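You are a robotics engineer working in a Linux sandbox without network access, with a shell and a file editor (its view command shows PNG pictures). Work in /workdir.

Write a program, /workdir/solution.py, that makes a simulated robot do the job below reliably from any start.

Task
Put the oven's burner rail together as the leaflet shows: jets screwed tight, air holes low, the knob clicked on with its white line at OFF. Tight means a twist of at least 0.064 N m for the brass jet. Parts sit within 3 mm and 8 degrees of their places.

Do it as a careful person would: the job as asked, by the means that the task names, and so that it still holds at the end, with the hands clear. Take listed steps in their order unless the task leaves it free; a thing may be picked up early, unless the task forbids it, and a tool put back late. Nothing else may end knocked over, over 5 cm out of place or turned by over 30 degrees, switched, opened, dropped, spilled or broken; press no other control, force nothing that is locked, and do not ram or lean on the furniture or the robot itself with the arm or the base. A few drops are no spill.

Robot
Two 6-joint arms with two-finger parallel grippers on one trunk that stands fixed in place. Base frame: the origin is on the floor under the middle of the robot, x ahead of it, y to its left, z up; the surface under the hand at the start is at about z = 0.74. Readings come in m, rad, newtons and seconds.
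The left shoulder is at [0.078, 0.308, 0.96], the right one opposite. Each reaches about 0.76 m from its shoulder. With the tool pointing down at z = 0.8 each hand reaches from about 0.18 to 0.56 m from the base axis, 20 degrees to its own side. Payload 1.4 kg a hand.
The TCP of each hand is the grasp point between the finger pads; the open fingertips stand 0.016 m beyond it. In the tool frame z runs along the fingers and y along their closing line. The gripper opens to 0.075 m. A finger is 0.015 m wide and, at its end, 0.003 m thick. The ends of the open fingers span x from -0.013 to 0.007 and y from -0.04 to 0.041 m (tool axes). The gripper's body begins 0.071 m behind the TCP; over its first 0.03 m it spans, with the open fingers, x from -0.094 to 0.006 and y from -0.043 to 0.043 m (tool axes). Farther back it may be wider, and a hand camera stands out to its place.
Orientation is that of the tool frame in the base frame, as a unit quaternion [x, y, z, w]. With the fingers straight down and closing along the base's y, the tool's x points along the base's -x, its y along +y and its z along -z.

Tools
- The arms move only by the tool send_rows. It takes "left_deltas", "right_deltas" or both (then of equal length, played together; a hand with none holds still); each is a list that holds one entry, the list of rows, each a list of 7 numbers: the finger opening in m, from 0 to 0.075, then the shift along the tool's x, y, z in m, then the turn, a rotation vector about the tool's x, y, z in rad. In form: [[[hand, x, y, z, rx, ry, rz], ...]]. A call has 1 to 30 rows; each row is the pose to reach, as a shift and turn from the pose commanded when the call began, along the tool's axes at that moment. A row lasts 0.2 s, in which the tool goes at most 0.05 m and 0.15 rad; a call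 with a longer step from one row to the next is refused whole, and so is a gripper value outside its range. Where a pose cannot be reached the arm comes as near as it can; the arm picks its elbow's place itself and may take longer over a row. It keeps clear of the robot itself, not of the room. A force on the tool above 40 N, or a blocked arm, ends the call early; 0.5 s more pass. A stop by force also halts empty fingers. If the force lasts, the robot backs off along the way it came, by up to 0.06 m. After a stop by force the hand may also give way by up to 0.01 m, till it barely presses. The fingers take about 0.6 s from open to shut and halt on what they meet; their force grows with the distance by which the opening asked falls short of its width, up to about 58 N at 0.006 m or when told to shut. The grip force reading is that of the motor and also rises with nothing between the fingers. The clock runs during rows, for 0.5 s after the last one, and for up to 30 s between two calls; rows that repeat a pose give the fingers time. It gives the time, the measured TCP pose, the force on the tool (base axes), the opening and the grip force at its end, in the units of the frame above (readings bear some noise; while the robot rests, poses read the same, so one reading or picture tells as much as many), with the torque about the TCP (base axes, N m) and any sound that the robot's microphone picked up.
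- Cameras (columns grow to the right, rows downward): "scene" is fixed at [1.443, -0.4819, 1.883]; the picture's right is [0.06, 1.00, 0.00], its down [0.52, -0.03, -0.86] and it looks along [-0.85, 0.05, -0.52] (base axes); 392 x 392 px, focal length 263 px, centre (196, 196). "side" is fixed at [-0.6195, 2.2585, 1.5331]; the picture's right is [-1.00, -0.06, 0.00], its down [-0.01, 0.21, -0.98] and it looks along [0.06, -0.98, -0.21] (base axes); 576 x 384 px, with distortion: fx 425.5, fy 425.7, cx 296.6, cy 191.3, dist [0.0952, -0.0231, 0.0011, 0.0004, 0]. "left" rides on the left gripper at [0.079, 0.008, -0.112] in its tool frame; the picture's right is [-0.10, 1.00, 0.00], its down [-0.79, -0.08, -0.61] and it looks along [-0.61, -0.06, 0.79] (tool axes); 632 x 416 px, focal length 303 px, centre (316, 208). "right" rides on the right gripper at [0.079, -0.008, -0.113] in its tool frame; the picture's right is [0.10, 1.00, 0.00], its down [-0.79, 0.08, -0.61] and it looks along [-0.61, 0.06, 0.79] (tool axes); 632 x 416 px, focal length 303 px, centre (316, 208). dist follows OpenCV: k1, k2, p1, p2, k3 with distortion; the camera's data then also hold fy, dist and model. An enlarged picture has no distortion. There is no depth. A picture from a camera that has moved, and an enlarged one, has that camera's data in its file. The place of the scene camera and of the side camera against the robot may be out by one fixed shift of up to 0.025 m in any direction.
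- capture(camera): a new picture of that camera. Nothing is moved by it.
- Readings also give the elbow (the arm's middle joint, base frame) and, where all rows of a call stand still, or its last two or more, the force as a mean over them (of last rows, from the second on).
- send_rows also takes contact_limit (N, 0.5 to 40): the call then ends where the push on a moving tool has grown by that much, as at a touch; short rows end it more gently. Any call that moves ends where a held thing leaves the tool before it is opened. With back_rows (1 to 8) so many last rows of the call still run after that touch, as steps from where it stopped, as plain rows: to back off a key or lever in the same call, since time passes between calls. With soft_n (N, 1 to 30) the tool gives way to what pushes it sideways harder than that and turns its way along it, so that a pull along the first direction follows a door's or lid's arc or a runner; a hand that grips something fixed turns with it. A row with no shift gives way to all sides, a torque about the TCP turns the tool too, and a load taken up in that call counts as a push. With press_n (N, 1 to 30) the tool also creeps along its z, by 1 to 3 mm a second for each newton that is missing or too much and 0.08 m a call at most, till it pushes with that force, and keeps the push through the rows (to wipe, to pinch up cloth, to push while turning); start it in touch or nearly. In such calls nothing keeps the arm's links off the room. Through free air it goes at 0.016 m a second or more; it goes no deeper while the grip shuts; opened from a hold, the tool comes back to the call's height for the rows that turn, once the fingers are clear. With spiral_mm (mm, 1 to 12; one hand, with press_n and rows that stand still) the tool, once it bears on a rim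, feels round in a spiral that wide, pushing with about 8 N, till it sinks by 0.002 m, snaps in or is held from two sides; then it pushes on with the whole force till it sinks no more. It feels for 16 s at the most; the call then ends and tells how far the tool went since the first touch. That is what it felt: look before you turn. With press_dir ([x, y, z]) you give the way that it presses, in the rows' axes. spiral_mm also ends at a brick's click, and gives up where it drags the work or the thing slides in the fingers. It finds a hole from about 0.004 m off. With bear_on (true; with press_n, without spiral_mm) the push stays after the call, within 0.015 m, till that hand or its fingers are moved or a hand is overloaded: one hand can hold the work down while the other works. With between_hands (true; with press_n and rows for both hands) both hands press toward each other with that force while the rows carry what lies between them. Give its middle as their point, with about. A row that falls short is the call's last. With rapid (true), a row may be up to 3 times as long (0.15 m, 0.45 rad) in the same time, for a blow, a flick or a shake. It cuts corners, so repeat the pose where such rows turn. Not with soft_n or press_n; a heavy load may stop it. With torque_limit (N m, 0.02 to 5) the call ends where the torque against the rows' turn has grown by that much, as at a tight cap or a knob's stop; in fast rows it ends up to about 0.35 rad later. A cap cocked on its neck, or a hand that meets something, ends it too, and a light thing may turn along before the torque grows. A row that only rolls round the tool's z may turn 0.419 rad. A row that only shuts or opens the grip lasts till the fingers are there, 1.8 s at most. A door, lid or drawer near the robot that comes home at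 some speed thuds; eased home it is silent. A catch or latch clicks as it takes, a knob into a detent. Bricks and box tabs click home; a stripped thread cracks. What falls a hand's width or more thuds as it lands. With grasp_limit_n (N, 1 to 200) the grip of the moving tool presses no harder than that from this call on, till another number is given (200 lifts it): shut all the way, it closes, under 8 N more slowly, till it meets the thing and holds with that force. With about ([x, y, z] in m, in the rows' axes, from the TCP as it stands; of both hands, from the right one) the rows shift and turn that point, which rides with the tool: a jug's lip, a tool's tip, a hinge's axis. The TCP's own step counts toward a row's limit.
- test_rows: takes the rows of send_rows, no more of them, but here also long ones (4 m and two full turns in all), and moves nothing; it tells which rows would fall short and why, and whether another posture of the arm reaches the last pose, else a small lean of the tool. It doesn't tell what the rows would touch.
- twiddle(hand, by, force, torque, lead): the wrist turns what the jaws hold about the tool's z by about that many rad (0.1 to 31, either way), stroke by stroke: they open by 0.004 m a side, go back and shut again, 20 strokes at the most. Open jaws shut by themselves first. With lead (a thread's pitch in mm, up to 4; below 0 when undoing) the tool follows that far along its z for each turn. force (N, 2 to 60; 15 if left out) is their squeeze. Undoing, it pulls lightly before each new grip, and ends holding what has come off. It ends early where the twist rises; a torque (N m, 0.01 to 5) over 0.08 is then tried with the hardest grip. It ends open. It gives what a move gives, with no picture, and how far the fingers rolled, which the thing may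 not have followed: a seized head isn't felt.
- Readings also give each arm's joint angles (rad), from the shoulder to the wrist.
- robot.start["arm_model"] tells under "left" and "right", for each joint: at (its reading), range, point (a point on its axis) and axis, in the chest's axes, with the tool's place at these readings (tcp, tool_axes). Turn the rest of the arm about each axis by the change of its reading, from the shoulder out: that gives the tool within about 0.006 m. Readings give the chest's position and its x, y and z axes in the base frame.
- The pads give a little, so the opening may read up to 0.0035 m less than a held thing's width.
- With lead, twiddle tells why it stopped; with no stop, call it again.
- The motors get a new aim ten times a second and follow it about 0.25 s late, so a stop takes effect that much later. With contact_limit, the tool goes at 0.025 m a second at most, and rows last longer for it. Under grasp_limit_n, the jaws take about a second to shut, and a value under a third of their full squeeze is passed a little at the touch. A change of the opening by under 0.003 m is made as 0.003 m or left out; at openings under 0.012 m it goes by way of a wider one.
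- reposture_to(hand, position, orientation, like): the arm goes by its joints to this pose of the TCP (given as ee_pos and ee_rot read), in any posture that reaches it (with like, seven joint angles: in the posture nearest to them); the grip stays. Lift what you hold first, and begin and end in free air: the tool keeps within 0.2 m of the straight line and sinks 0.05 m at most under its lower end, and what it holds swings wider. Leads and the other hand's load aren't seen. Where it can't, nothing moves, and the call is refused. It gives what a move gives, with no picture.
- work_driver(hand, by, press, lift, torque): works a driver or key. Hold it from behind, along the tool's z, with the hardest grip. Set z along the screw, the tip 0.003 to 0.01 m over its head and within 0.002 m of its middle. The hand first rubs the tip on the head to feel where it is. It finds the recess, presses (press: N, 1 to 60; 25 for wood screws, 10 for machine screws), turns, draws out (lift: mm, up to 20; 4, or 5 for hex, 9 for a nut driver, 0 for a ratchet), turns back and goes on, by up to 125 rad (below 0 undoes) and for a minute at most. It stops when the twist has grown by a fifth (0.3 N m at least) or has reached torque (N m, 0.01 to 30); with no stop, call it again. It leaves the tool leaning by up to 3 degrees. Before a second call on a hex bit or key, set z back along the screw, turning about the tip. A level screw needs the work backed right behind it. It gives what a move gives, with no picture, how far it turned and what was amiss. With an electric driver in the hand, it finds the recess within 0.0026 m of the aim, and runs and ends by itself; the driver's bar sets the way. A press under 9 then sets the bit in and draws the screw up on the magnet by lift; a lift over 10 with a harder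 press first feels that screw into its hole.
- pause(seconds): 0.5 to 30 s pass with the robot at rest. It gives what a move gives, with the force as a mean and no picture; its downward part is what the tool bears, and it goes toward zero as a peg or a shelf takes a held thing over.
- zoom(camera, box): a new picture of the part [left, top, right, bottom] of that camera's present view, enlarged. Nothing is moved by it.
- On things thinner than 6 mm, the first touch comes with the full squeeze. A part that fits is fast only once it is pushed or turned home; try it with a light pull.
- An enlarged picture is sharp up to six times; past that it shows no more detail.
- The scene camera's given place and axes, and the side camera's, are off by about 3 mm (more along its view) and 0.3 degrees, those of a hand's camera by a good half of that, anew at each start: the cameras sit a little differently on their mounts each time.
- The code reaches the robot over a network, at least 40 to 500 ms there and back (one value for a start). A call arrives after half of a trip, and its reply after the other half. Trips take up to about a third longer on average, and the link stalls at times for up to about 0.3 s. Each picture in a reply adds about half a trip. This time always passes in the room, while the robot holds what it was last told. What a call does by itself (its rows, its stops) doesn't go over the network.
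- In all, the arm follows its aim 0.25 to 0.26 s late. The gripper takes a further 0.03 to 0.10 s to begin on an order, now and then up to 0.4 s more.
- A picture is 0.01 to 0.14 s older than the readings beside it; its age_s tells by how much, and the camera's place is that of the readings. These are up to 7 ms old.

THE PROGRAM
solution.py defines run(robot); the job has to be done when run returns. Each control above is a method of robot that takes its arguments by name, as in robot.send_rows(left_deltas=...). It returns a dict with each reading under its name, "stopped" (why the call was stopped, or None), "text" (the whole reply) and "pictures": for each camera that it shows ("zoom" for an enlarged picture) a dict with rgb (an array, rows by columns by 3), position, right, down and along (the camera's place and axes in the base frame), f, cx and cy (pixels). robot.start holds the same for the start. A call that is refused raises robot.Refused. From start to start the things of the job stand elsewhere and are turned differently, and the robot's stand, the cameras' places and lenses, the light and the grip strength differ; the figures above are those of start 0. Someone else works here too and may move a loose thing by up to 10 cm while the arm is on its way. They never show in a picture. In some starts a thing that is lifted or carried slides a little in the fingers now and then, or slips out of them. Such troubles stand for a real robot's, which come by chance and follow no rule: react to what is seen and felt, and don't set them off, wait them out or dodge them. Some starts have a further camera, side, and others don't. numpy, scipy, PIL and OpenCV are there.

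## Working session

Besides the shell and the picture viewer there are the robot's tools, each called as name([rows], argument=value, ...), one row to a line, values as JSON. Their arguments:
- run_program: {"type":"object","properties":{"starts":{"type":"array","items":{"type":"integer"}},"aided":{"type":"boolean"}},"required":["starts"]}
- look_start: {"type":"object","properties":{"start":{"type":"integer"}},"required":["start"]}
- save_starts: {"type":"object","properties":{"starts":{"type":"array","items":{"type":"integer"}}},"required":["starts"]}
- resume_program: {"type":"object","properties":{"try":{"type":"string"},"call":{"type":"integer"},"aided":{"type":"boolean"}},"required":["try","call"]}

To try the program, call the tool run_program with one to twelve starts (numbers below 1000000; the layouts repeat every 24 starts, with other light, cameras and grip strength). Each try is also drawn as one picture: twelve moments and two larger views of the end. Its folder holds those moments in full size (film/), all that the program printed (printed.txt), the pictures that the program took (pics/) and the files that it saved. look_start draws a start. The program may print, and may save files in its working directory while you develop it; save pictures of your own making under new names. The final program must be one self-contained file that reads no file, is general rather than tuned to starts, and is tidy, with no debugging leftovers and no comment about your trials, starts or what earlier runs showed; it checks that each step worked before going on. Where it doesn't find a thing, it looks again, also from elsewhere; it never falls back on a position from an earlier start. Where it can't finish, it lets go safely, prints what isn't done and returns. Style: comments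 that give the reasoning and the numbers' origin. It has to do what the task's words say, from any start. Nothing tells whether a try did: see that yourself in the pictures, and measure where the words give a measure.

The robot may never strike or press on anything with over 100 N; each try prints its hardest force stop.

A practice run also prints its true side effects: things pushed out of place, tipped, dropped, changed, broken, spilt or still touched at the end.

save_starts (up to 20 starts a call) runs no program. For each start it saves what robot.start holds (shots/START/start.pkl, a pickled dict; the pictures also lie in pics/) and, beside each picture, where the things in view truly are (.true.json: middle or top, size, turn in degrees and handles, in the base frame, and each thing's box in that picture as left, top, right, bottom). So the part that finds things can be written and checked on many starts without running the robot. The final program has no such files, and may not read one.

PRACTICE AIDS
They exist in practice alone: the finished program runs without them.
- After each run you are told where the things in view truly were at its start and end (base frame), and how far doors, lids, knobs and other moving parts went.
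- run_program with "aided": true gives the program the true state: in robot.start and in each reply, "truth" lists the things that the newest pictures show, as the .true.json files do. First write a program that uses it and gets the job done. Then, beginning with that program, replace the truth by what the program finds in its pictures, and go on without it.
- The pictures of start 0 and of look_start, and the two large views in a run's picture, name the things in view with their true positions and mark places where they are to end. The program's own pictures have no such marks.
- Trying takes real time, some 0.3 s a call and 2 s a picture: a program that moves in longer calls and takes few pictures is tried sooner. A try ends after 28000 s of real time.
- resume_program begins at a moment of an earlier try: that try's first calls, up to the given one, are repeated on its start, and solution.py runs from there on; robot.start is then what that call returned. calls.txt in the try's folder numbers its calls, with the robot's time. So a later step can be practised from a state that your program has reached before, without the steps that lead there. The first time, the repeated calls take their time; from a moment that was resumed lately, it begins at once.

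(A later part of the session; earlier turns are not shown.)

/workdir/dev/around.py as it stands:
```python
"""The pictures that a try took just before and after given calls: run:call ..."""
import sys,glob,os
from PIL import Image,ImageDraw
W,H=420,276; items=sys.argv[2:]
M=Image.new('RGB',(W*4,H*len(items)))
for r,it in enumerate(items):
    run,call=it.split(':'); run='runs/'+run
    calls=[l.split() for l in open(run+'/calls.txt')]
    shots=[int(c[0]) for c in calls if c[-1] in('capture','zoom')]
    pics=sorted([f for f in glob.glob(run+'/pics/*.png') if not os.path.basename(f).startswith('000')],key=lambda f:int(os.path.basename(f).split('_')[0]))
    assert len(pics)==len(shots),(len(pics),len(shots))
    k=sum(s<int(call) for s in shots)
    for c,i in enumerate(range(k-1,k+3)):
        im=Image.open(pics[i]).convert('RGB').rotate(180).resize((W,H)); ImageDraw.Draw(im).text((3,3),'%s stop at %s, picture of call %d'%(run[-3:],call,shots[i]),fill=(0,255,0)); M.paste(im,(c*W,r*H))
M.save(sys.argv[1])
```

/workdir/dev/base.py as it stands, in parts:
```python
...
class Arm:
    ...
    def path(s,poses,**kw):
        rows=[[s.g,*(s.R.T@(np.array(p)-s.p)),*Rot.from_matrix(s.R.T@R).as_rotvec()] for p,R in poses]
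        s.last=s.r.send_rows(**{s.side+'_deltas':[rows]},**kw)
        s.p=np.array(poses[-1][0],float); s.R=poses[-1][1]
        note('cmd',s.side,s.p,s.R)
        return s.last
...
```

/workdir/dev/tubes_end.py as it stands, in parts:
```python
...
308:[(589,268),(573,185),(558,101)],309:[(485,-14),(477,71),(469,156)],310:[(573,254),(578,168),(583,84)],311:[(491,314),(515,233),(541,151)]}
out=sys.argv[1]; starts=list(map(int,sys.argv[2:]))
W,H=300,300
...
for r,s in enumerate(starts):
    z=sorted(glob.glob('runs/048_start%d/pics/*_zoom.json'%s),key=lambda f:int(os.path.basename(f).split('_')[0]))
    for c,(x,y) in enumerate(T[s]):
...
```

View /tmp/e4.png

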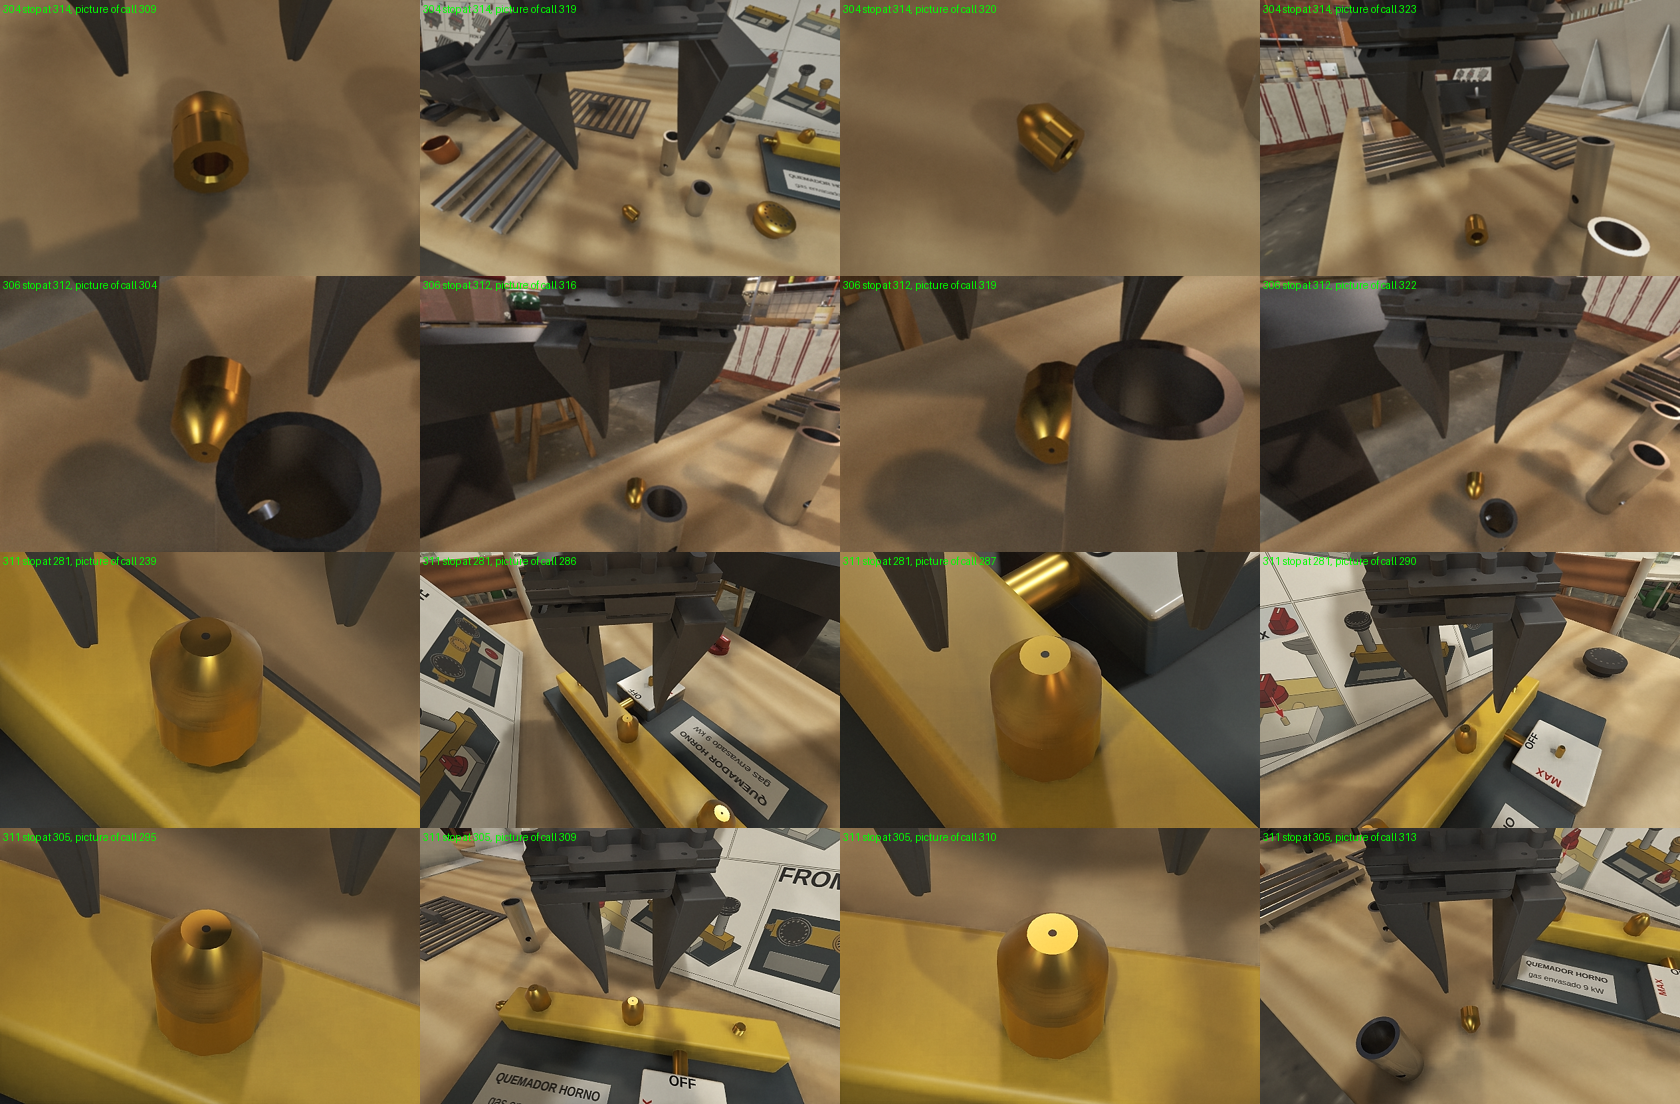

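run_program(starts=[312,313,314,315,316,317,318,319,320,321,322,323], aided=false)

```text
start 312: the program ran to its end; ended at 2177 s after 801 calls; force stops 0; side effects: none; picture: runs/049_start312/film.png
truly, at the start (base frame, m): burner rail middle [0.495, 0.022, 0.763], turned -95.0 degrees; long mixer tube middle [0.425, 0.328, 0.777], turned -103.0 degrees; large burner head middle [0.506, -0.181, 0.753], turned -34.0 degrees; short mixer tube middle [0.314, 0.103, 0.765], turned 172.0 degrees; small burner head middle [0.32, -0.107, 0.753], turned -139.0 degrees; long mixer tube middle [0.334, 0.275, 0.777], turned 107.0 degrees; large burner head middle [0.424, -0.285, 0.753], turned 118.0 degrees; brass jet middle [0.387, 0.069, 0.749], turned -63.0 degrees; brass jet middle [0.334, 0.005, 0.749], turned 71.0 degrees; brass jet middle [0.369, 0.113, 0.749], turned 5.0 degrees; gas knob middle [0.25, 0.064, 0.753], turned -151.0 degrees; leaflet middle [0.704, 0.081, 0.873], turned -94.0 degrees; grill bar middle [0.365, 0.455, 0.75], turned -90.0 degrees
truly, at the end (base frame, m): burner rail middle [0.495, 0.022, 0.763], turned -95.0 degrees; long mixer tube middle [0.533, 0.103, 0.815], turned -125.0 degrees; large burner head middle [0.532, 0.104, 0.854], turned -13.0 degrees; short mixer tube middle [0.524, 0.018, 0.803], turned -154.0 degrees; small burner head middle [0.524, 0.018, 0.829], turned 165.0 degrees; long mixer tube middle [0.517, -0.066, 0.815], turned 144.0 degrees; large burner head middle [0.516, -0.066, 0.854], turned 141.0 degrees; gas knob middle [0.455, -0.017, 0.783], turned -95.0 degrees; grill bar middle [0.365, 0.505, 0.75], turned -90.0 degrees; grill bar middle [0.365, 0.555, 0.75], turned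 -90.0 degrees; grill bar middle [0.365, 0.455, 0.75], turned -90.0 degrees; grease cup middle [0.35, 0.65, 0.758], turned -90.0 degrees; grease gutter middle [0.285, 0.75, 0.748], turned -90.0 degrees; coal grate middle [0.561, 0.455, 0.751], turned -90.0 degrees; table grill middle [0.501, 0.75, 0.792], turned -90.0 degrees
The burner rail is put together.

start 313: the program ran to its end; ended at 1745 s after 686 calls; force stops 0; side effects: none; picture: runs/049_start313/film.png
truly, at the start (base frame, m): burner rail middle [0.536, 0.1, 0.763], turned -88.0 degrees; long mixer tube middle [0.302, 0.366, 0.777], turned 57.0 degrees; large burner head middle [0.362, -0.05, 0.753], turned 6.0 degrees; short mixer tube middle [0.411, 0.258, 0.765], turned 165.0 degrees; small burner head middle [0.37, 0.039, 0.753], turned -16.0 degrees; long mixer tube middle [0.595, 0.324, 0.777], turned -77.0 degrees; large burner head middle [0.502, -0.123, 0.753], turned 69.0 degrees; brass jet middle [0.391, 0.312, 0.749], turned -109.0 degrees; brass jet middle [0.339, 0.146, 0.749], turned 172.0 degrees; brass jet middle [0.391, 0.174, 0.749], turned -94.0 degrees; gas knob middle [0.391, 0.106, 0.753], turned -103.0 degrees; leaflet middle [0.745, 0.096, 0.873], turned -94.0 degrees; grill bar middle [0.415, 0.555, 0.75], turned -90.0 degrees
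truly, at the end (base frame, m): burner rail middle [0.536, 0.1, 0.763], turned -88.0 degrees; long mixer tube middle [0.568, 0.016, 0.815], turned 104.0 degrees; large burner head middle [0.563, 0.186, 0.854], turned 82.0 degrees; short mixer tube middle [0.565, 0.101, 0.803], turned 150.0 degrees; small burner head middle [0.565, 0.101, 0.829], turned 45.0 degrees; long mixer tube middle [0.563, 0.185, 0.815], turned -91.0 degrees; large burner head middle [0.567, 0.016, 0.854], turned 85.0 degrees; brass jet middle [0.568, 0.015, 0.789], turned 2.0 degrees; brass jet middle [0.564, 0.185, 0.789], turned 84.0 degrees; brass jet middle [0.566, 0.1, 0.789], turned -69.0 degrees; gas knob middle [0.501, 0.056, 0.783], turned -88.0 degrees; grill bar middle [0.415, 0.555, 0.75], turned -90.0 degrees; grill bar middle [0.415, 0.605, 0.75], turned -90.0 degrees; grill bar middle [0.415, 0.655, 0.75], turned -90.0 degrees; grease cup middle [0.4, 0.75, 0.758], turned -90.0 degrees; grease gutter middle [0.335, 0.85, 0.748], turned -90.0 degrees
The burner rail is put together.

start 314: the program ran to its end; ended at 1652 s after 637 calls; force stops 0; side effects: none; picture: runs/049_start314/film.png
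truly, at the start (base frame, m): burner rail middle [0.517, 0.227, 0.763], turned 94.0 degrees; long mixer tube middle [0.299, 0.429, 0.777], turned 148.0 degrees; large burner head middle [0.29, 0.089, 0.753], turned 145.0 degrees; short mixer tube middle [0.28, 0.488, 0.765], turned 53.0 degrees; small burner head middle [0.482, 0.006, 0.753], turned 94.0 degrees; long mixer tube middle [0.396, 0.255, 0.777], turned -140.0 degrees; large burner head middle [0.358, -0.028, 0.753], turned -64.0 degrees; brass jet middle [0.357, 0.393, 0.749], turned 46.0 degrees; brass jet middle [0.292, 0.342, 0.749], turned -95.0 degrees; brass jet middle [0.291, 0.287, 0.749], turned 46.0 degrees; gas knob middle [0.342, 0.173, 0.753], turned -155.0 degrees; grill bar middle [0.365, 0.655, 0.75], turned -90.0 degrees; grill bar middle [0.365, 0.705, 0.75], turned -90.0 degrees
truly, at the end (base frame, m): burner rail middle [0.517, 0.227, 0.763], turned 94.0 degrees; long mixer tube middle [0.482, 0.311, 0.815], turned 121.0 degrees; large burner head middle [0.481, 0.311, 0.854], turned -92.0 degrees; short mixer tube middle [0.486, 0.226, 0.803], turned -63.0 degrees; small burner head middle [0.486, 0.226, 0.829], turned 84.0 degrees; long mixer tube middle [0.492, 0.141, 0.815], turned -153.0 degrees; large burner head middle [0.492, 0.141, 0.854], turned 14.0 degrees; gas knob middle [0.55, 0.273, 0.783], turned 94.0 degrees; grill bar middle [0.365, 0.655, 0.75], turned -90.0 degrees; grill bar middle [0.365, 0.705, 0.75], turned -90.0 degrees; grill bar middle [0.365, 0.755, 0.75], turned -90.0 degrees; coal grate middle [0.561, 0.655, 0.751], turned -90.0 degrees; grease cup middle [0.35, 0.85, 0.758], turned -90.0 degrees
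The burner rail is put together.

start 315: the program ran to its end; ended at 1866 s after 696 calls; force stops 0; side effects: none; picture: runs/049_start315/film.png
truly, at the start (base frame, m): burner rail middle [0.49, 0.123, 0.763], turned -91.0 degrees; long mixer tube middle [0.375, 0.266, 0.777], turned 24.0 degrees; large burner head middle [0.273, -0.064, 0.753], turned -46.0 degrees; short mixer tube middle [0.289, 0.305, 0.765], turned 70.0 degrees; small burner head middle [0.372, 0.171, 0.753], turned -41.0 degrees; long mixer tube middle [0.493, 0.31, 0.777], turned 11.0 degrees; large burner head middle [0.335, -0.164, 0.753], turned -58.0 degrees; brass jet middle [0.292, 0.223, 0.749], turned -121.0 degrees; brass jet middle [0.309, 0.058, 0.749], turned 127.0 degrees; brass jet middle [0.274, 0.169, 0.749], turned 150.0 degrees; gas knob middle [0.381, 0.071, 0.753], turned -152.0 degrees; leaflet middle [0.683, 0.209, 0.873], turned -94.0 degrees
truly, at the end (base frame, m): burner rail middle [0.49, 0.123, 0.763], turned -91.0 degrees; long mixer tube middle [0.518, 0.036, 0.815], turned 11.0 degrees; large burner head middle [0.518, 0.037, 0.854], turned -138.0 degrees; short mixer tube middle [0.519, 0.122, 0.803], turned -52.0 degrees; small burner head middle [0.52, 0.122, 0.829], turned -58.0 degrees; long mixer tube middle [0.522, 0.207, 0.815], turned -4.0 degrees; large burner head middle [0.522, 0.207, 0.854], turned 31.0 degrees; brass jet middle [0.522, 0.207, 0.789], turned -37.0 degrees; gas knob middle [0.453, 0.081, 0.783], turned -91.0 degrees; grill bar middle [0.365, 0.555, 0.75], turned -90.0 degrees; grill bar middle [0.365, 0.605, 0.75], turned -90.0 degrees; grill bar middle [0.365, 0.655, 0.75], turned -90.0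 degrees; grease cup middle [0.35, 0.75, 0.758], turned -90.0 degrees; coal grate middle [0.561, 0.555, 0.751], turned -90.0 degrees; grease gutter middle [0.285, 0.85, 0.748], turned -90.0 degrees
The burner rail is put together.

start 316: the program ran to its end; ended at 2353 s after 870 calls; force stops 0; side effects: none; picture: runs/049_start316/film.png
truly, at the start (base frame, m): burner rail middle [0.553, 0.229, 0.763], turned -92.0 degrees; long mixer tube middle [0.4, 0.33, 0.777], turned -70.0 degrees; large burner head middle [0.46, -0.073, 0.753], turned -77.0 degrees; short mixer tube middle [0.458, 0.404, 0.765], turned -165.0 degrees; small burner head middle [0.361, 0.035, 0.753], turned 176.0 degrees; long mixer tube middle [0.383, 0.444, 0.777], turned -75.0 degrees; large burner head middle [0.596, 0.022, 0.753], turned 64.0 degrees; brass jet middle [0.444, 0.305, 0.749], turned -96.0 degrees; brass jet middle [0.36, 0.237, 0.749], turned -67.0 degrees; brass jet middle [0.453, 0.208, 0.749], turned 3.0 degrees; gas knob middle [0.374, 0.13, 0.753], turned -98.0 degrees
truly, at the end (base frame, m): burner rail middle [0.552, 0.229, 0.763], turned -92.0 degrees; long mixer tube middle [0.586, 0.313, 0.815], turned -74.0 degrees; large burner head middle [0.586, 0.313, 0.854], turned -35.0 degrees; short mixer tube middle [0.581, 0.228, 0.803], turned 177.0 degrees; small burner head middle [0.582, 0.227, 0.829], turned 54.0 degrees; long mixer tube middle [0.578, 0.143, 0.815], turned -122.0 degrees; large burner head middle [0.579, 0.143, 0.854], turned 76.0 degrees; gas knob middle [0.515, 0.188, 0.783], turned -92.0 degrees; grill bar middle [0.415, 0.655, 0.75], turned -90.0 degrees; grill bar middle [0.415, 0.705, 0.75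], turned -90.0 degrees; grill bar middle [0.415, 0.755, 0.75], turned -90.0 degrees; grease cup middle [0.4, 0.85, 0.758], turned -90.0 degrees
The burner rail is put together.

start 317: the program ran to its end; ended at 2531 s after 769 calls; force stops 0; side effects: none; picture: runs/049_start317/film.png
truly, at the start (base frame, m): burner rail middle [0.472, 0.124, 0.763], turned -88.0 degrees; long mixer tube middle [0.285, 0.27, 0.777], turned 107.0 degrees; large burner head middle [0.31, -0.149, 0.753], turned 152.0 degrees; short mixer tube middle [0.353, 0.346, 0.765], turned 169.0 degrees; small burner head middle [0.34, -0.066, 0.753], turned -19.0 degrees; long mixer tube middle [0.486, 0.401, 0.777], turned -58.0 degrees; large burner head middle [0.49, -0.087, 0.753], turned 90.0 degrees; brass jet middle [0.3, 0.211, 0.749], turned -157.0 degrees; brass jet middle [0.353, 0.066, 0.749], turned 78.0 degrees; gas knob middle [0.226, -0.093, 0.753], turned -75.0 degrees; leaflet middle [0.666, 0.178, 0.873], turned -91.0 degrees
truly, at the end (base frame, m): burner rail middle [0.472, 0.124, 0.763], turned -88.0 degrees; long mixer tube middle [0.505, 0.04, 0.815], turned -178.0 degrees; large burner head middle [0.504, 0.04, 0.854], turned -81.0 degrees; short mixer tube middle [0.502, 0.125, 0.803], turned 156.0 degrees; small burner head middle [0.502, 0.125, 0.829], turned 42.0 degrees; long mixer tube middle [0.5, 0.21, 0.815], turned -88.0 degrees; large burner head middle [0.499, 0.21, 0.854], turned 122.0 degrees; gas knob middle [0.438, 0.08, 0.783], turned -88.0 degrees; grill bar middle [0.315, 0.555, 0.75], turned -90.0 degrees; grill bar middle [0.315, 0.605, 0.75], turned -90.0 degrees; grill bar middle [0.315, 0.655,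 0.75], turned -90.0 degrees; grease cup middle [0.3, 0.75, 0.758], turned -90.0 degrees; coal grate middle [0.511, 0.555, 0.751], turned -90.0 degrees; grease gutter middle [0.235, 0.85, 0.748], turned -90.0 degrees
truly, parts that move: mailer tuck flap turns from 90 (shut) to 0 (open) degrees: -0 at the start, -0 to -0 on the way, -0 at the end
The burner rail is put together.

start 318: the program ran to its end; ended at 1985 s after 706 calls; force stops 0; side effects: none; picture: runs/049_start318/film.png
truly, at the start (base frame, m): burner rail middle [0.553, 0.085, 0.763], turned -91.0 degrees; long mixer tube middle [0.524, 0.318, 0.777], turned 119.0 degrees; large burner head middle [0.38, 0.235, 0.753], turned -130.0 degrees; short mixer tube middle [0.395, 0.139, 0.765], turned -15.0 degrees; small burner head middle [0.592, -0.161, 0.753], turned -30.0 degrees; long mixer tube middle [0.409, 0.375, 0.777], turned 156.0 degrees; large burner head middle [0.454, -0.129, 0.753], turned 150.0 degrees; brass jet middle [0.378, 0.04, 0.749], turned -166.0 degrees; brass jet middle [0.433, -0.027, 0.749], turned -152.0 degrees; brass jet middle [0.351, -0.005, 0.749], turned -97.0 degrees; gas knob middle [0.329, -0.149, 0.753], turned 129.0 degrees; grill bar middle [0.415, 0.505, 0.75], turned -90.0 degrees
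truly, at the end (base frame, m): burner rail middle [0.553, 0.085, 0.763], turned -91.0 degrees; long mixer tube middle [0.585, 0.169, 0.815], turned 103.0 degrees; large burner head middle [0.58, -0.002, 0.854], turned -176.0 degrees; short mixer tube middle [0.582, 0.084, 0.803], turned -16.0 degrees; small burner head middle [0.582, 0.083, 0.829], turned -15.0 degrees; long mixer tube middle [0.58, -0.001, 0.815], turned 155.0 degrees; large burner head middle [0.585, 0.169, 0.854], turned 179.0 degrees; gas knob middle [0.516, 0.043, 0.783], turned -91.0 degrees; grill bar middle [0.415, 0.505, 0.75], turned -90.0 degrees; grill bar middle [0.415, 0.555, 0.75], turned -90.0 degrees; grill bar middle [0.415, 0.605, 0.75], turned -90.0 degrees; grease cup middle [0.4, 0.7, 0.758], turned -90.0 degrees; grease gutter middle [0.335, 0.8, 0.748], turned -90.0 degrees; coal grate middle [0.611, 0.505, 0.751], turned -90.0 degrees
The burner rail is put together.

start 319: the program ran to its end; ended at 1931 s after 770 calls; force stops 0; side effects: none; picture: runs/049_start319/film.png
truly, at the start (base frame, m): burner rail middle [0.625, 0.267, 0.763], turned -91.0 degrees; long mixer tube middle [0.501, 0.278, 0.777], turned 152.0 degrees; large burner head middle [0.594, -0.018, 0.753], turned 87.0 degrees; short mixer tube middle [0.396, 0.47, 0.765], turned -46.0 degrees; small burner head middle [0.407, -0.011, 0.753], turned 119.0 degrees; long mixer tube middle [0.399, 0.24, 0.777], turned 11.0 degrees; large burner head middle [0.474, 0.097, 0.753], turned 18.0 degrees; brass jet middle [0.49, 0.497, 0.749], turned -119.0 degrees; brass jet middle [0.444, 0.401, 0.749], turned -122.0 degrees; brass jet middle [0.503, 0.18, 0.749], turned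 -59.0 degrees; gas knob middle [0.385, 0.099, 0.753], turned -92.0 degrees; grill bar middle [0.465, 0.655, 0.75], turned -90.0 degrees; grill bar middle [0.465, 0.705, 0.75], turned -90.0 degrees; grill bar middle [0.465, 0.755, 0.75], turned -90.0 degrees
truly, at the end (base frame, m): burner rail middle [0.625, 0.267, 0.763], turned -90.0 degrees; long mixer tube middle [0.657, 0.352, 0.815], turned 167.0 degrees; large burner head middle [0.653, 0.181, 0.854], turned 132.0 degrees; short mixer tube middle [0.654, 0.266, 0.803], turned -75.0 degrees; small burner head middle [0.653, 0.266, 0.829], turned 105.0 degrees; long mixer tube middle [0.654, 0.181, 0.815], turned 56.0 degrees; large burner head middle [0.656, 0.351, 0.854], turned 98.0 degrees; gas knob middle [0.589, 0.225, 0.783], turned -90.0 degrees; grill bar middle [0.465, 0.655, 0.75], turned -90.0 degrees; grill bar middle [0.465, 0.705, 0.75], turned -90.0 degrees; grill bar middle [0.465, 0.755, 0.75], turned -90.0 degrees
truly, parts that move: mailer tuck flap turns from 90 (shut) to 0 (open) degrees: -0 at the start, -0 to -0 on the way, -0 at the end
The burner rail is put together.

start 320: the program ran to its end; ended at 2008 s after 710 calls; force stops 0; side effects: none; picture: runs/049_start320/film.png
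truly, at the start (base frame, m): burner rail middle [0.501, 0.158, 0.763], turned -97.0 degrees; long mixer tube middle [0.346, 0.546, 0.777], turned 156.0 degrees; large burner head middle [0.333, 0.137, 0.753], turned 121.0 degrees; short mixer tube middle [0.312, 0.214, 0.765], turned 29.0 degrees; small burner head middle [0.379, -0.131, 0.753], turned 57.0 degrees; long mixer tube middle [0.384, 0.475, 0.777], turned -72.0 degrees; large burner head middle [0.498, -0.09, 0.753], turned -141.0 degrees; brass jet middle [0.379, 0.305, 0.749], turned 94.0 degrees; brass jet middle [0.377, 0.207, 0.749], turned 109.0 degrees; brass jet middle [0.254, 0.23, 0.749], turned -132.0 degrees; gas knob middle [0.384, -0.032, 0.753], turned -59.0 degrees; grill bar middle [0.365, 0.605, 0.75], turned -90.0 degrees; grill bar middle [0.365, 0.655, 0.75], turned -90.0 degrees; grill bar middle [0.365, 0.705, 0.75], turned -90.0 degrees; grease cup middle [0.35, 0.8, 0.758], turned -90.0 degrees; coal grate middle [0.561, 0.605, 0.751], turned -90.0 degrees
truly, at the end (base frame, m): burner rail middle [0.501, 0.158, 0.763], turned -97.0 degrees; long mixer tube middle [0.52, 0.069, 0.815], turned 85.0 degrees; large burner head middle [0.54, 0.238, 0.854], turned 143.0 degrees; short mixer tube middle [0.53, 0.154, 0.803], turned -69.0 degrees; small burner head middle [0.53, 0.154, 0.829], turned 65.0 degrees; long mixer tube middle [0.54, 0.238, 0.815], turned -111.0 degrees; large burner head middle [0.521, 0.069, 0.854], turned -119.0 degrees; gas knob middle [0.46, 0.12, 0.783], turned -97.0 degrees; grill bar middle [0.365, 0.605, 0.75], turned -90.0 degrees; grill bar middle [0.365, 0.655, 0.75], turned -90.0 degrees; grill bar middle [0.365, 0.705, 0.75], turned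 -90.0 degrees; grease cup middle [0.35, 0.8, 0.758], turned -90.0 degrees; coal grate middle [0.561, 0.605, 0.751], turned -90.0 degrees
The burner rail is put together.

start 321: the program ran to its end; ended at 1974 s after 687 calls; force stops 0; side effects: none; picture: runs/049_start321/film.png
truly, at the start (base frame, m): burner rail middle [0.465, 0.111, 0.763], turned -67.0 degrees; long mixer tube middle [0.424, 0.383, 0.777], turned -174.0 degrees; large burner head middle [0.296, -0.139, 0.753], turned 109.0 degrees; short mixer tube middle [0.318, 0.283, 0.765], turned 14.0 degrees; small burner head middle [0.34, -0.237, 0.753], turned 52.0 degrees; long mixer tube middle [0.543, 0.336, 0.777], turned -19.0 degrees; large burner head middle [0.433, -0.23, 0.753], turned -16.0 degrees; brass jet middle [0.297, 0.21, 0.749], turned 66.0 degrees; brass jet middle [0.297, -0.018, 0.749], turned -121.0 degrees; brass jet middle [0.314, 0.121, 0.749], turned 124.0 degrees; gas knob middle [0.367, -0.091, 0.753], turned 6.0 degrees; grill bar middle [0.365, 0.505, 0.75], turned -90.0 degrees; grill bar middle [0.365, 0.555, 0.75], turned -90.0 degrees; grill bar middle [0.365, 0.605, 0.75], turned -90.0 degrees; grease cup middle [0.35, 0.7, 0.758], turned -90.0 degrees; coal grate middle [0.561, 0.505, 0.751], turned -90.0 degrees
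truly, at the end (base frame, m): burner rail middle [0.465, 0.111, 0.763], turned -67.0 degrees; long mixer tube middle [0.46, 0.201, 0.815], turned 164.0 degrees; large burner head middle [0.459, 0.2, 0.854], turned -123.0 degrees; short mixer tube middle [0.494, 0.122, 0.803], turned -99.0 degrees; small burner head middle [0.493, 0.122, 0.829], turned 16.0 degrees; long mixer tube middle [0.526, 0.044, 0.815], turned -56.0 degrees; large burner head middle [0.525, 0.043, 0.854], turned 6.0 degrees; gas knob middle [0.449, 0.058, 0.783], turned -67.0 degrees; grill bar middle [0.365, 0.505, 0.75], turned -90.0 degrees; grill bar middle [0.365, 0.555, 0.75], turned -90.0 degrees; grill bar middle [0.365, 0.605, 0.75], turned -90.0 degrees; grease cup middle [0.35, 0.7, 0.758], turned -90.0 degrees; grease gutter middle [0.285, 0.8, 0.748], turned -90.0 degrees; coal grate middle [0.561, 0.505, 0.751], turned -90.0 degrees; table grill middle [0.501, 0.8, 0.792], turned -90.0 degrees
The burner rail is put together.

start 322: the program ran to its end; ended at 1617 s after 663 calls; force stops 0; side effects: none; picture: runs/049_start322/film.png
truly, at the start (base frame, m): burner rail middle [0.53, 0.13, 0.763], turned -90.0 degrees; long mixer tube middle [0.319, 0.34, 0.777], turned -18.0 degrees; large burner head middle [0.356, -0.1, 0.753], turned 54.0 degrees; short mixer tube middle [0.376, 0.349, 0.765], turned 109.0 degrees; small burner head middle [0.353, 0.155, 0.753], turned 133.0 degrees; long mixer tube middle [0.629, 0.136, 0.777], turned 60.0 degrees; large burner head middle [0.424, -0.202, 0.753], turned -108.0 degrees; brass jet middle [0.422, 0.266, 0.749], turned -119.0 degrees; brass jet middle [0.424, 0.218, 0.749], turned -157.0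 degrees; brass jet middle [0.419, 0.144, 0.749], turned -92.0 degrees; gas knob middle [0.392, 0.069, 0.753], turned 165.0 degrees; grill bar middle [0.415, 0.555, 0.75], turned -90.0 degrees; leaflet middle [0.764, 0.12, 0.873], turned -91.0 degrees
truly, at the end (base frame, m): burner rail middle [0.53, 0.131, 0.763], turned -90.0 degrees; long mixer tube middle [0.56, 0.215, 0.815], turned -139.0 degrees; large burner head middle [0.56, 0.215, 0.854], turned 130.0 degrees; short mixer tube middle [0.559, 0.131, 0.803], turned 78.0 degrees; small burner head middle [0.559, 0.131, 0.829], turned 119.0 degrees; long mixer tube middle [0.559, 0.045, 0.815], turned 45.0 degrees; large burner head middle [0.56, 0.044, 0.854], turned -77.0 degrees; brass jet middle [0.56, 0.215, 0.789], turned 32.0 degrees; brass jet middle [0.56, 0.13, 0.789], turned 64.0 degrees; brass jet middle [0.56, 0.045, 0.789], turned 73.0 degrees; gas knob middle [0.494, 0.088, 0.783], turned -89.0 degrees; grill bar middle [0.415, 0.555, 0.75], turned -90.0 degrees; grill bar middle [0.415, 0.605, 0.75], turned -90.0 degrees; grill bar middle [0.415, 0.655, 0.75], turned -90.0 degrees; grease cup middle [0.4, 0.75, 0.758], turned -90.0 degrees; grease gutter middle [0.335, 0.85, 0.748], turned -90.0 degrees
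truly, parts that move: mailer tuck flap turns from 90 (shut) to 0 (open) degrees: -0 at the start, -0 to -0 on the way, -0 at the end
The burner rail is put together.

start 323: the program ran to its end; ended at 1999 s after 741 calls; force stops 0; side effects: none; picture: runs/049_start323/film.png
truly, at the start (base frame, m): burner rail middle [0.429, 0.154, 0.763], turned -88.0 degrees; long mixer tube middle [0.29, 0.354, 0.777], turned 4.0 degrees; large burner head middle [0.258, 0.023, 0.753], turned 173.0 degrees; short mixer tube middle [0.279, 0.194, 0.765], turned -139.0 degrees; small burner head middle [0.275, -0.088, 0.753], turned -24.0 degrees; long mixer tube middle [0.535, 0.191, 0.777], turned -39.0 degrees; large burner head middle [0.416, -0.074, 0.753], turned -104.0 degrees; brass jet middle [0.292, 0.411, 0.749], turned 71.0 degrees; brass jet middle [0.285, 0.301, 0.749], turned 137.0 degrees; brass jet middle [0.278, 0.146, 0.749], turned -69.0 degrees; gas knob middle [0.308, 0.094, 0.753], turned -80.0 degrees; leaflet middle [0.667, 0.202, 0.873], turned -90.0 degrees
truly, at the end (base frame, m): burner rail middle [0.429, 0.154, 0.763], turned -88.0 degrees; long mixer tube middle [0.461, 0.069, 0.815], turned 65.0 degrees; large burner head middle [0.461, 0.07, 0.854], turned 38.0 degrees; short mixer tube middle [0.458, 0.154, 0.803], turned -121.0 degrees; small burner head middle [0.459, 0.155, 0.829], turned -53.0 degrees; long mixer tube middle [0.456, 0.239, 0.815], turned -38.0 degrees; large burner head middle [0.457, 0.239, 0.854], turned -72.0 degrees; brass jet middle [0.456, 0.239, 0.789], turned 94.0 degrees; brass jet middle [0.459, 0.154, 0.789], turned 51.0 degrees; gas knob middle [0.394, 0.11, 0.783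], turned -87.0 degrees; grill bar middle [0.315, 0.605, 0.75], turned -90.0 degrees; grill bar middle [0.315, 0.655, 0.75], turned -90.0 degrees; grill bar middle [0.315, 0.705, 0.75], turned -90.0 degrees; coal grate middle [0.511, 0.605, 0.751], turned -90.0 degrees
truly, parts that move: mailer tuck flap turns from 90 (shut) to 0 (open) degrees: -0 at the start, -0 to -0 on the way, -0 at the end
The burner rail is put together.
```

```bash
cd /workdir; for s in $(seq 312 323); do echo -n "$s: "; grep reposture runs/049_start$s/calls.txt | awk '{printf "%s ",$1}'; echo; done
python3 - <<'EOF'
s=open('dev/tubes_end.py').read()
s=s.replace("out=sys.argv[1]","""T.update({312:[(533,103),(524,18),(517,-66)],313:[(563,185),(565,101),(568,16)],314:[(492,141),(486,226),(482,311)],315:[(522,207),(519,122),(518,36)],
316:[(586,313),(581,228),(578,143)],317:[(500,210),(502,125),(505,40)],318:[(585,169),(582,84),(580,-1)],319:[(657,352),(654,266),(654,181)],
320:[(540,238),(530,154),(520,69)],321:[(460,201),(494,122),(526,44)],322:[(560,215),(559,131),(559,45)],323:[(456,239),(458,154),(461,69)]})
out=sys.argv[1]""").replace("'runs/048_start%d","'runs/04[89]_start%d")
open('dev/tubes_end.py','w').write(s)
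EOF
python3 dev/tubes_end.py /tmp/e2.png $(seq 312 323)
python3 - <<'EOF'
import glob,os
from PIL import Image,ImageDraw
runs=sorted(glob.glob('/workdir/runs/04[89]_start3*')); W,H=316,208
M=Image.new('RGB',(W*6,H*4))
for k,run in enumerate(runs):
    f=sorted(glob.glob(run+'/pics/*_zoom.png'),key=lambda f:int(os.path.basename(f).split('_')[0]))[-1]
    im=Image.open(f).convert('RGB').rotate(180).resize((W,H)); ImageDraw.Draw(im).text((3,3),run[-3:],fill=(0,255,0)); M.paste(im,(k%6*W,k//6*H))
M.save('/tmp/e3.png')
EOF
```

```text
312: 157 166 315 320 489 496 
313: 144 149 267 272 425 430 
314: 147 152 251 256 355 360 
315: 142 147 297 304 428 433 
316: 150 155 295 300 336 489 494 659 678 
317: 154 159 186 189 309 316 458 463 
318: 164 169 285 290 426 433 
319: 171 176 309 314 461 466 602 
320: 153 162 285 296 425 432 
321: 154 159 282 287 424 429 
322: 163 170 273 278 389 394 
323: 146 151 276 281 409 414 645 718 
```

View /tmp/e2.png

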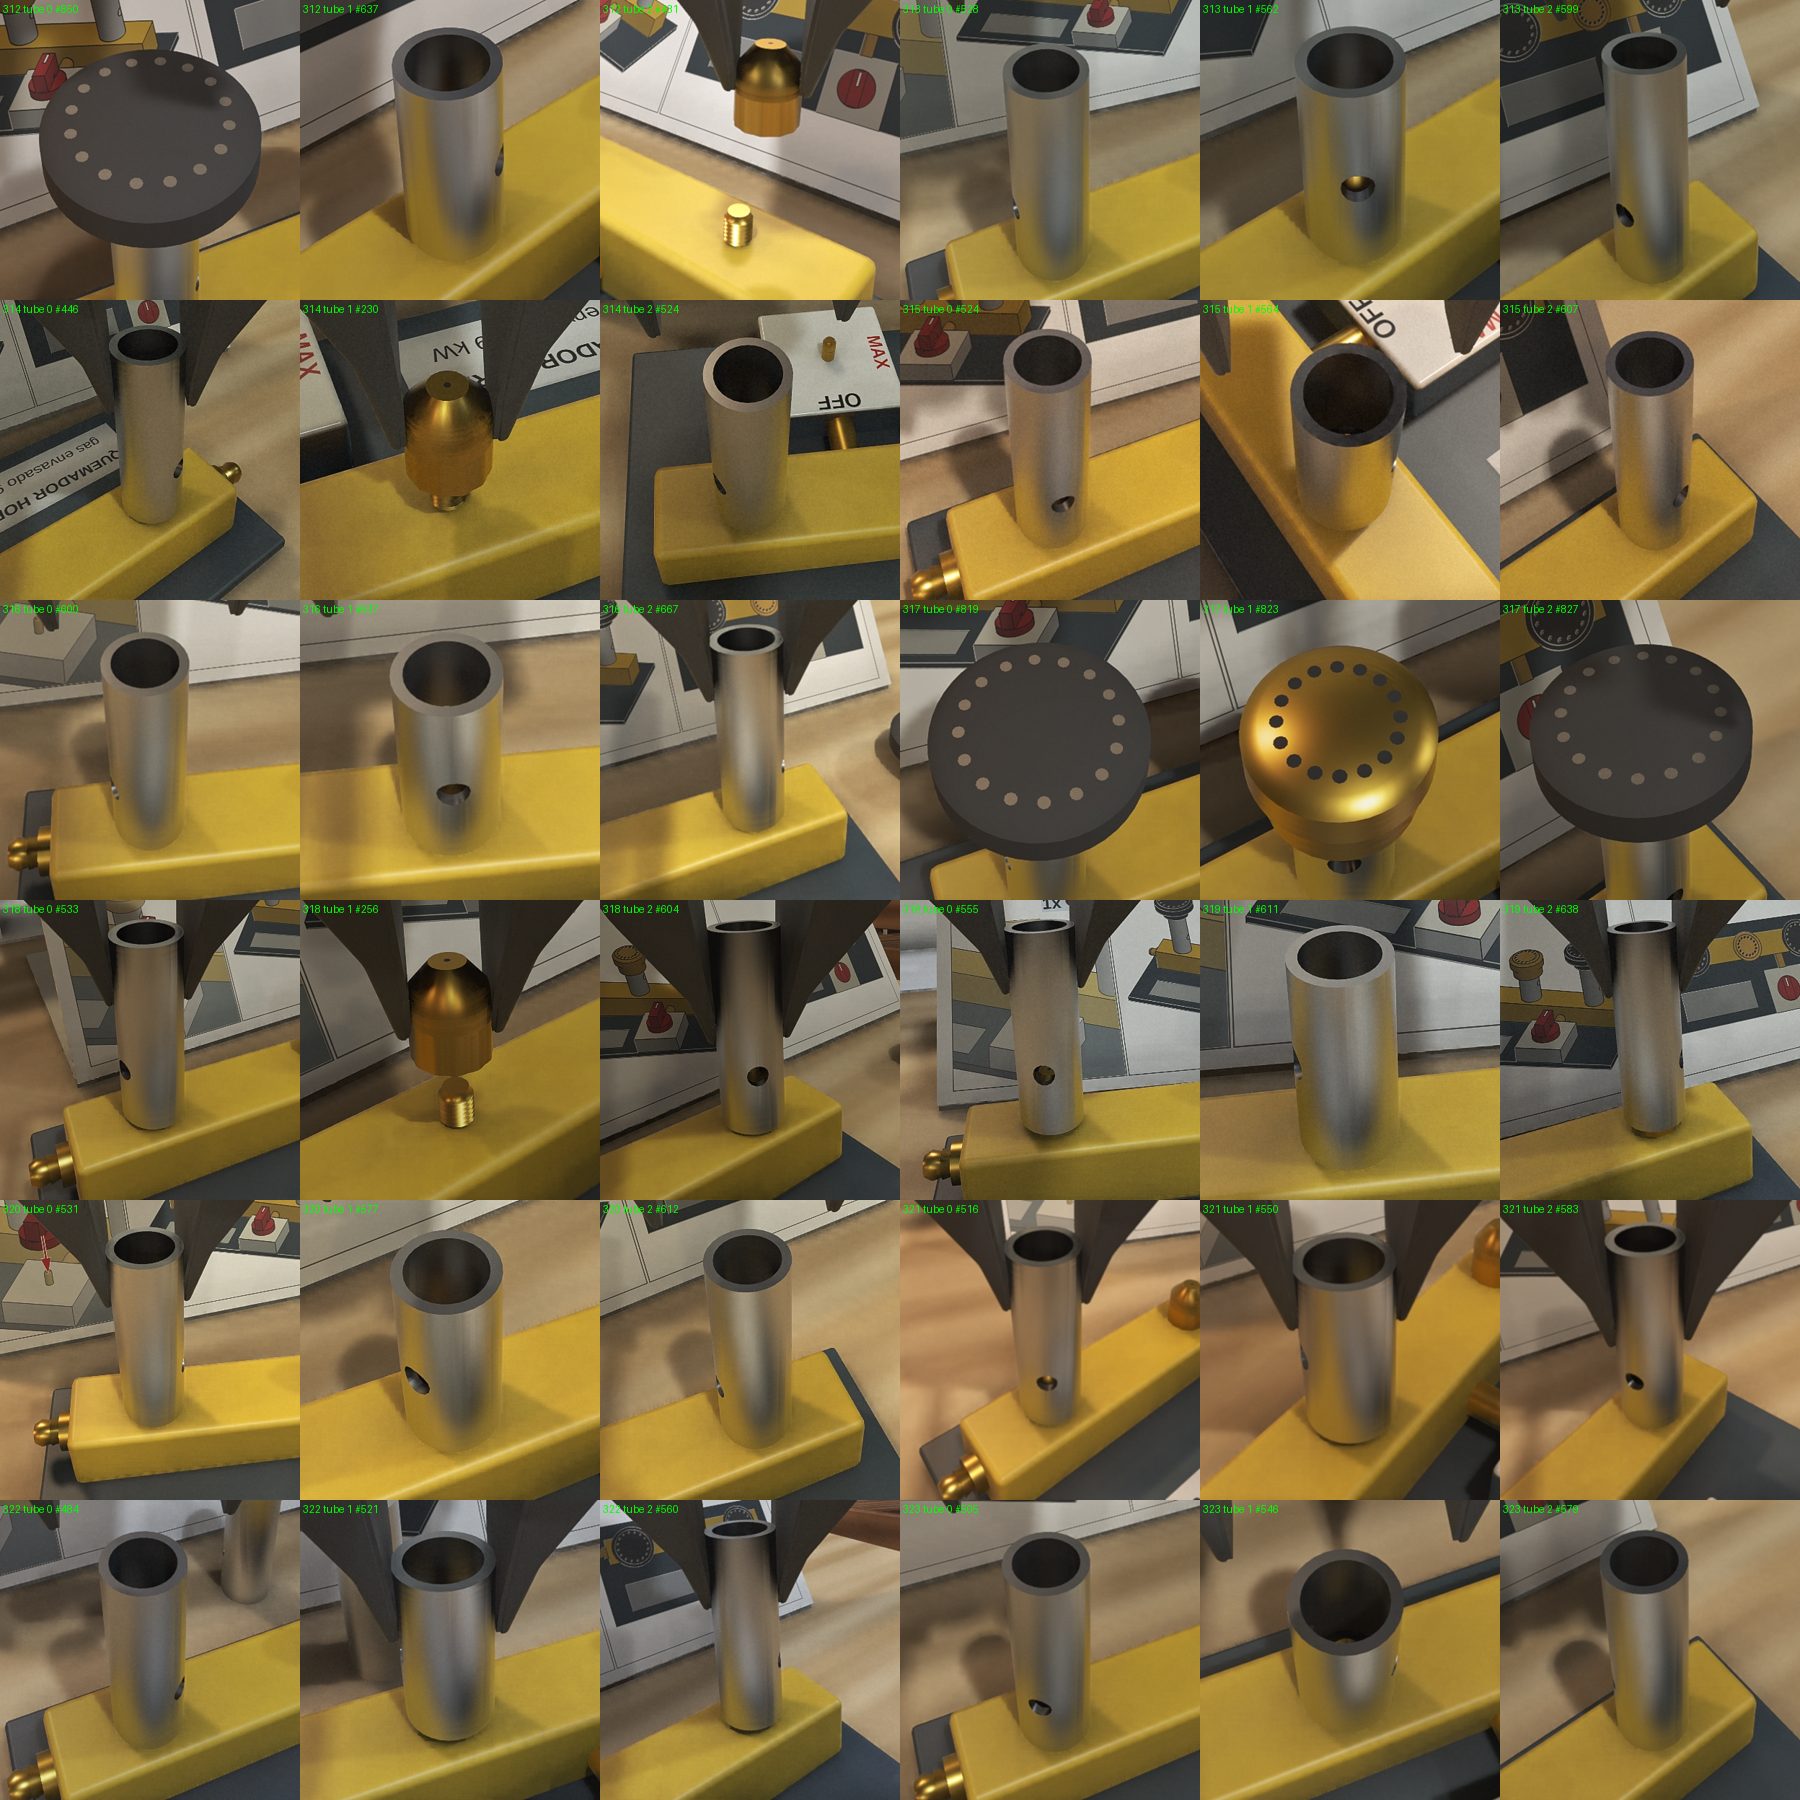

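View /tmp/e3.png

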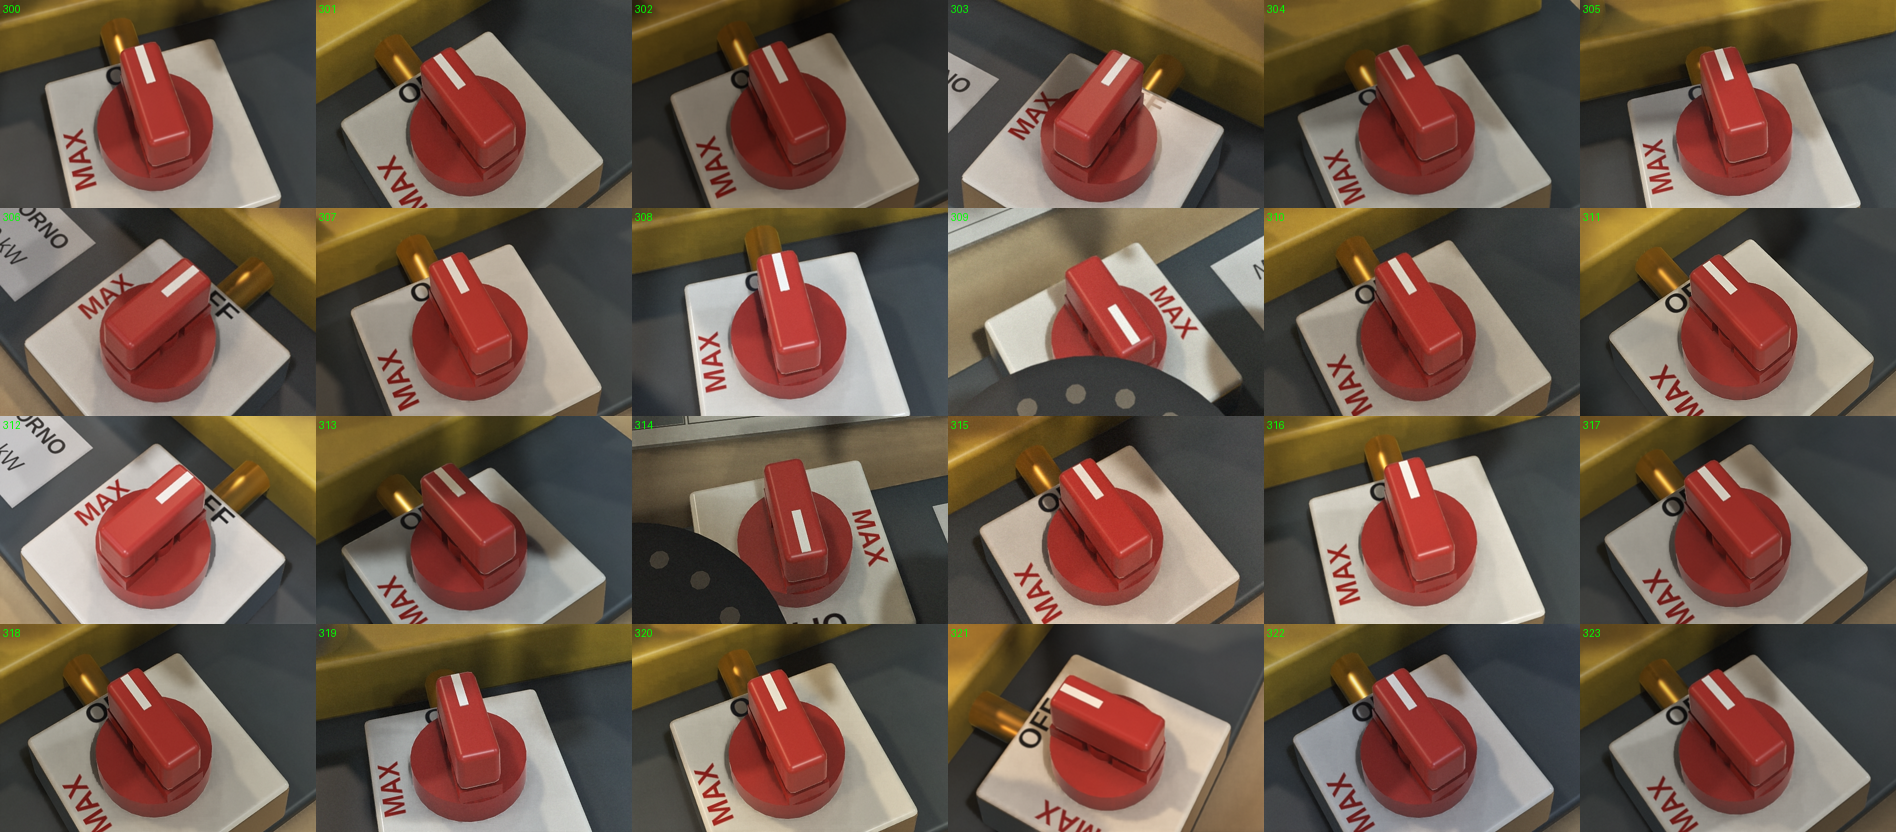

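```bash
cd /workdir && python3 dev/around.py /tmp/e4.png 049_start316:336 049_start316:659 049_start316:678 049_start317:186 049_start319:602 049_start323:645 049_start323:718; sed -n '176,196p' runs/049_start317/calls.txt | tr '\n' ';'; echo; cmp solution.py /tmp/final_048.py && cmp solution.py runs/049_start323/solution.py && echo same
```

```text
176 559.0 s send_rows;177 560.6 s pause;178 561.1 s zoom;179 565.9 s send_rows;180 567.3 s send_rows;181 569.2 s send_rows;182 570.8 s pause;183 571.5 s zoom;184 607.0 s send_rows;185 612.8 s send_rows;186 614.1 s reposture_to;187 616.0 s send_rows;188 648.2 s send_rows;189 649.5 s reposture_to;190 651.5 s send_rows;191 684.1 s send_rows;192 685.8 s pause;193 686.3 s capture;194 690.1 s send_rows;195 692.6 s send_rows;196 726.0 s send_rows;
same
```

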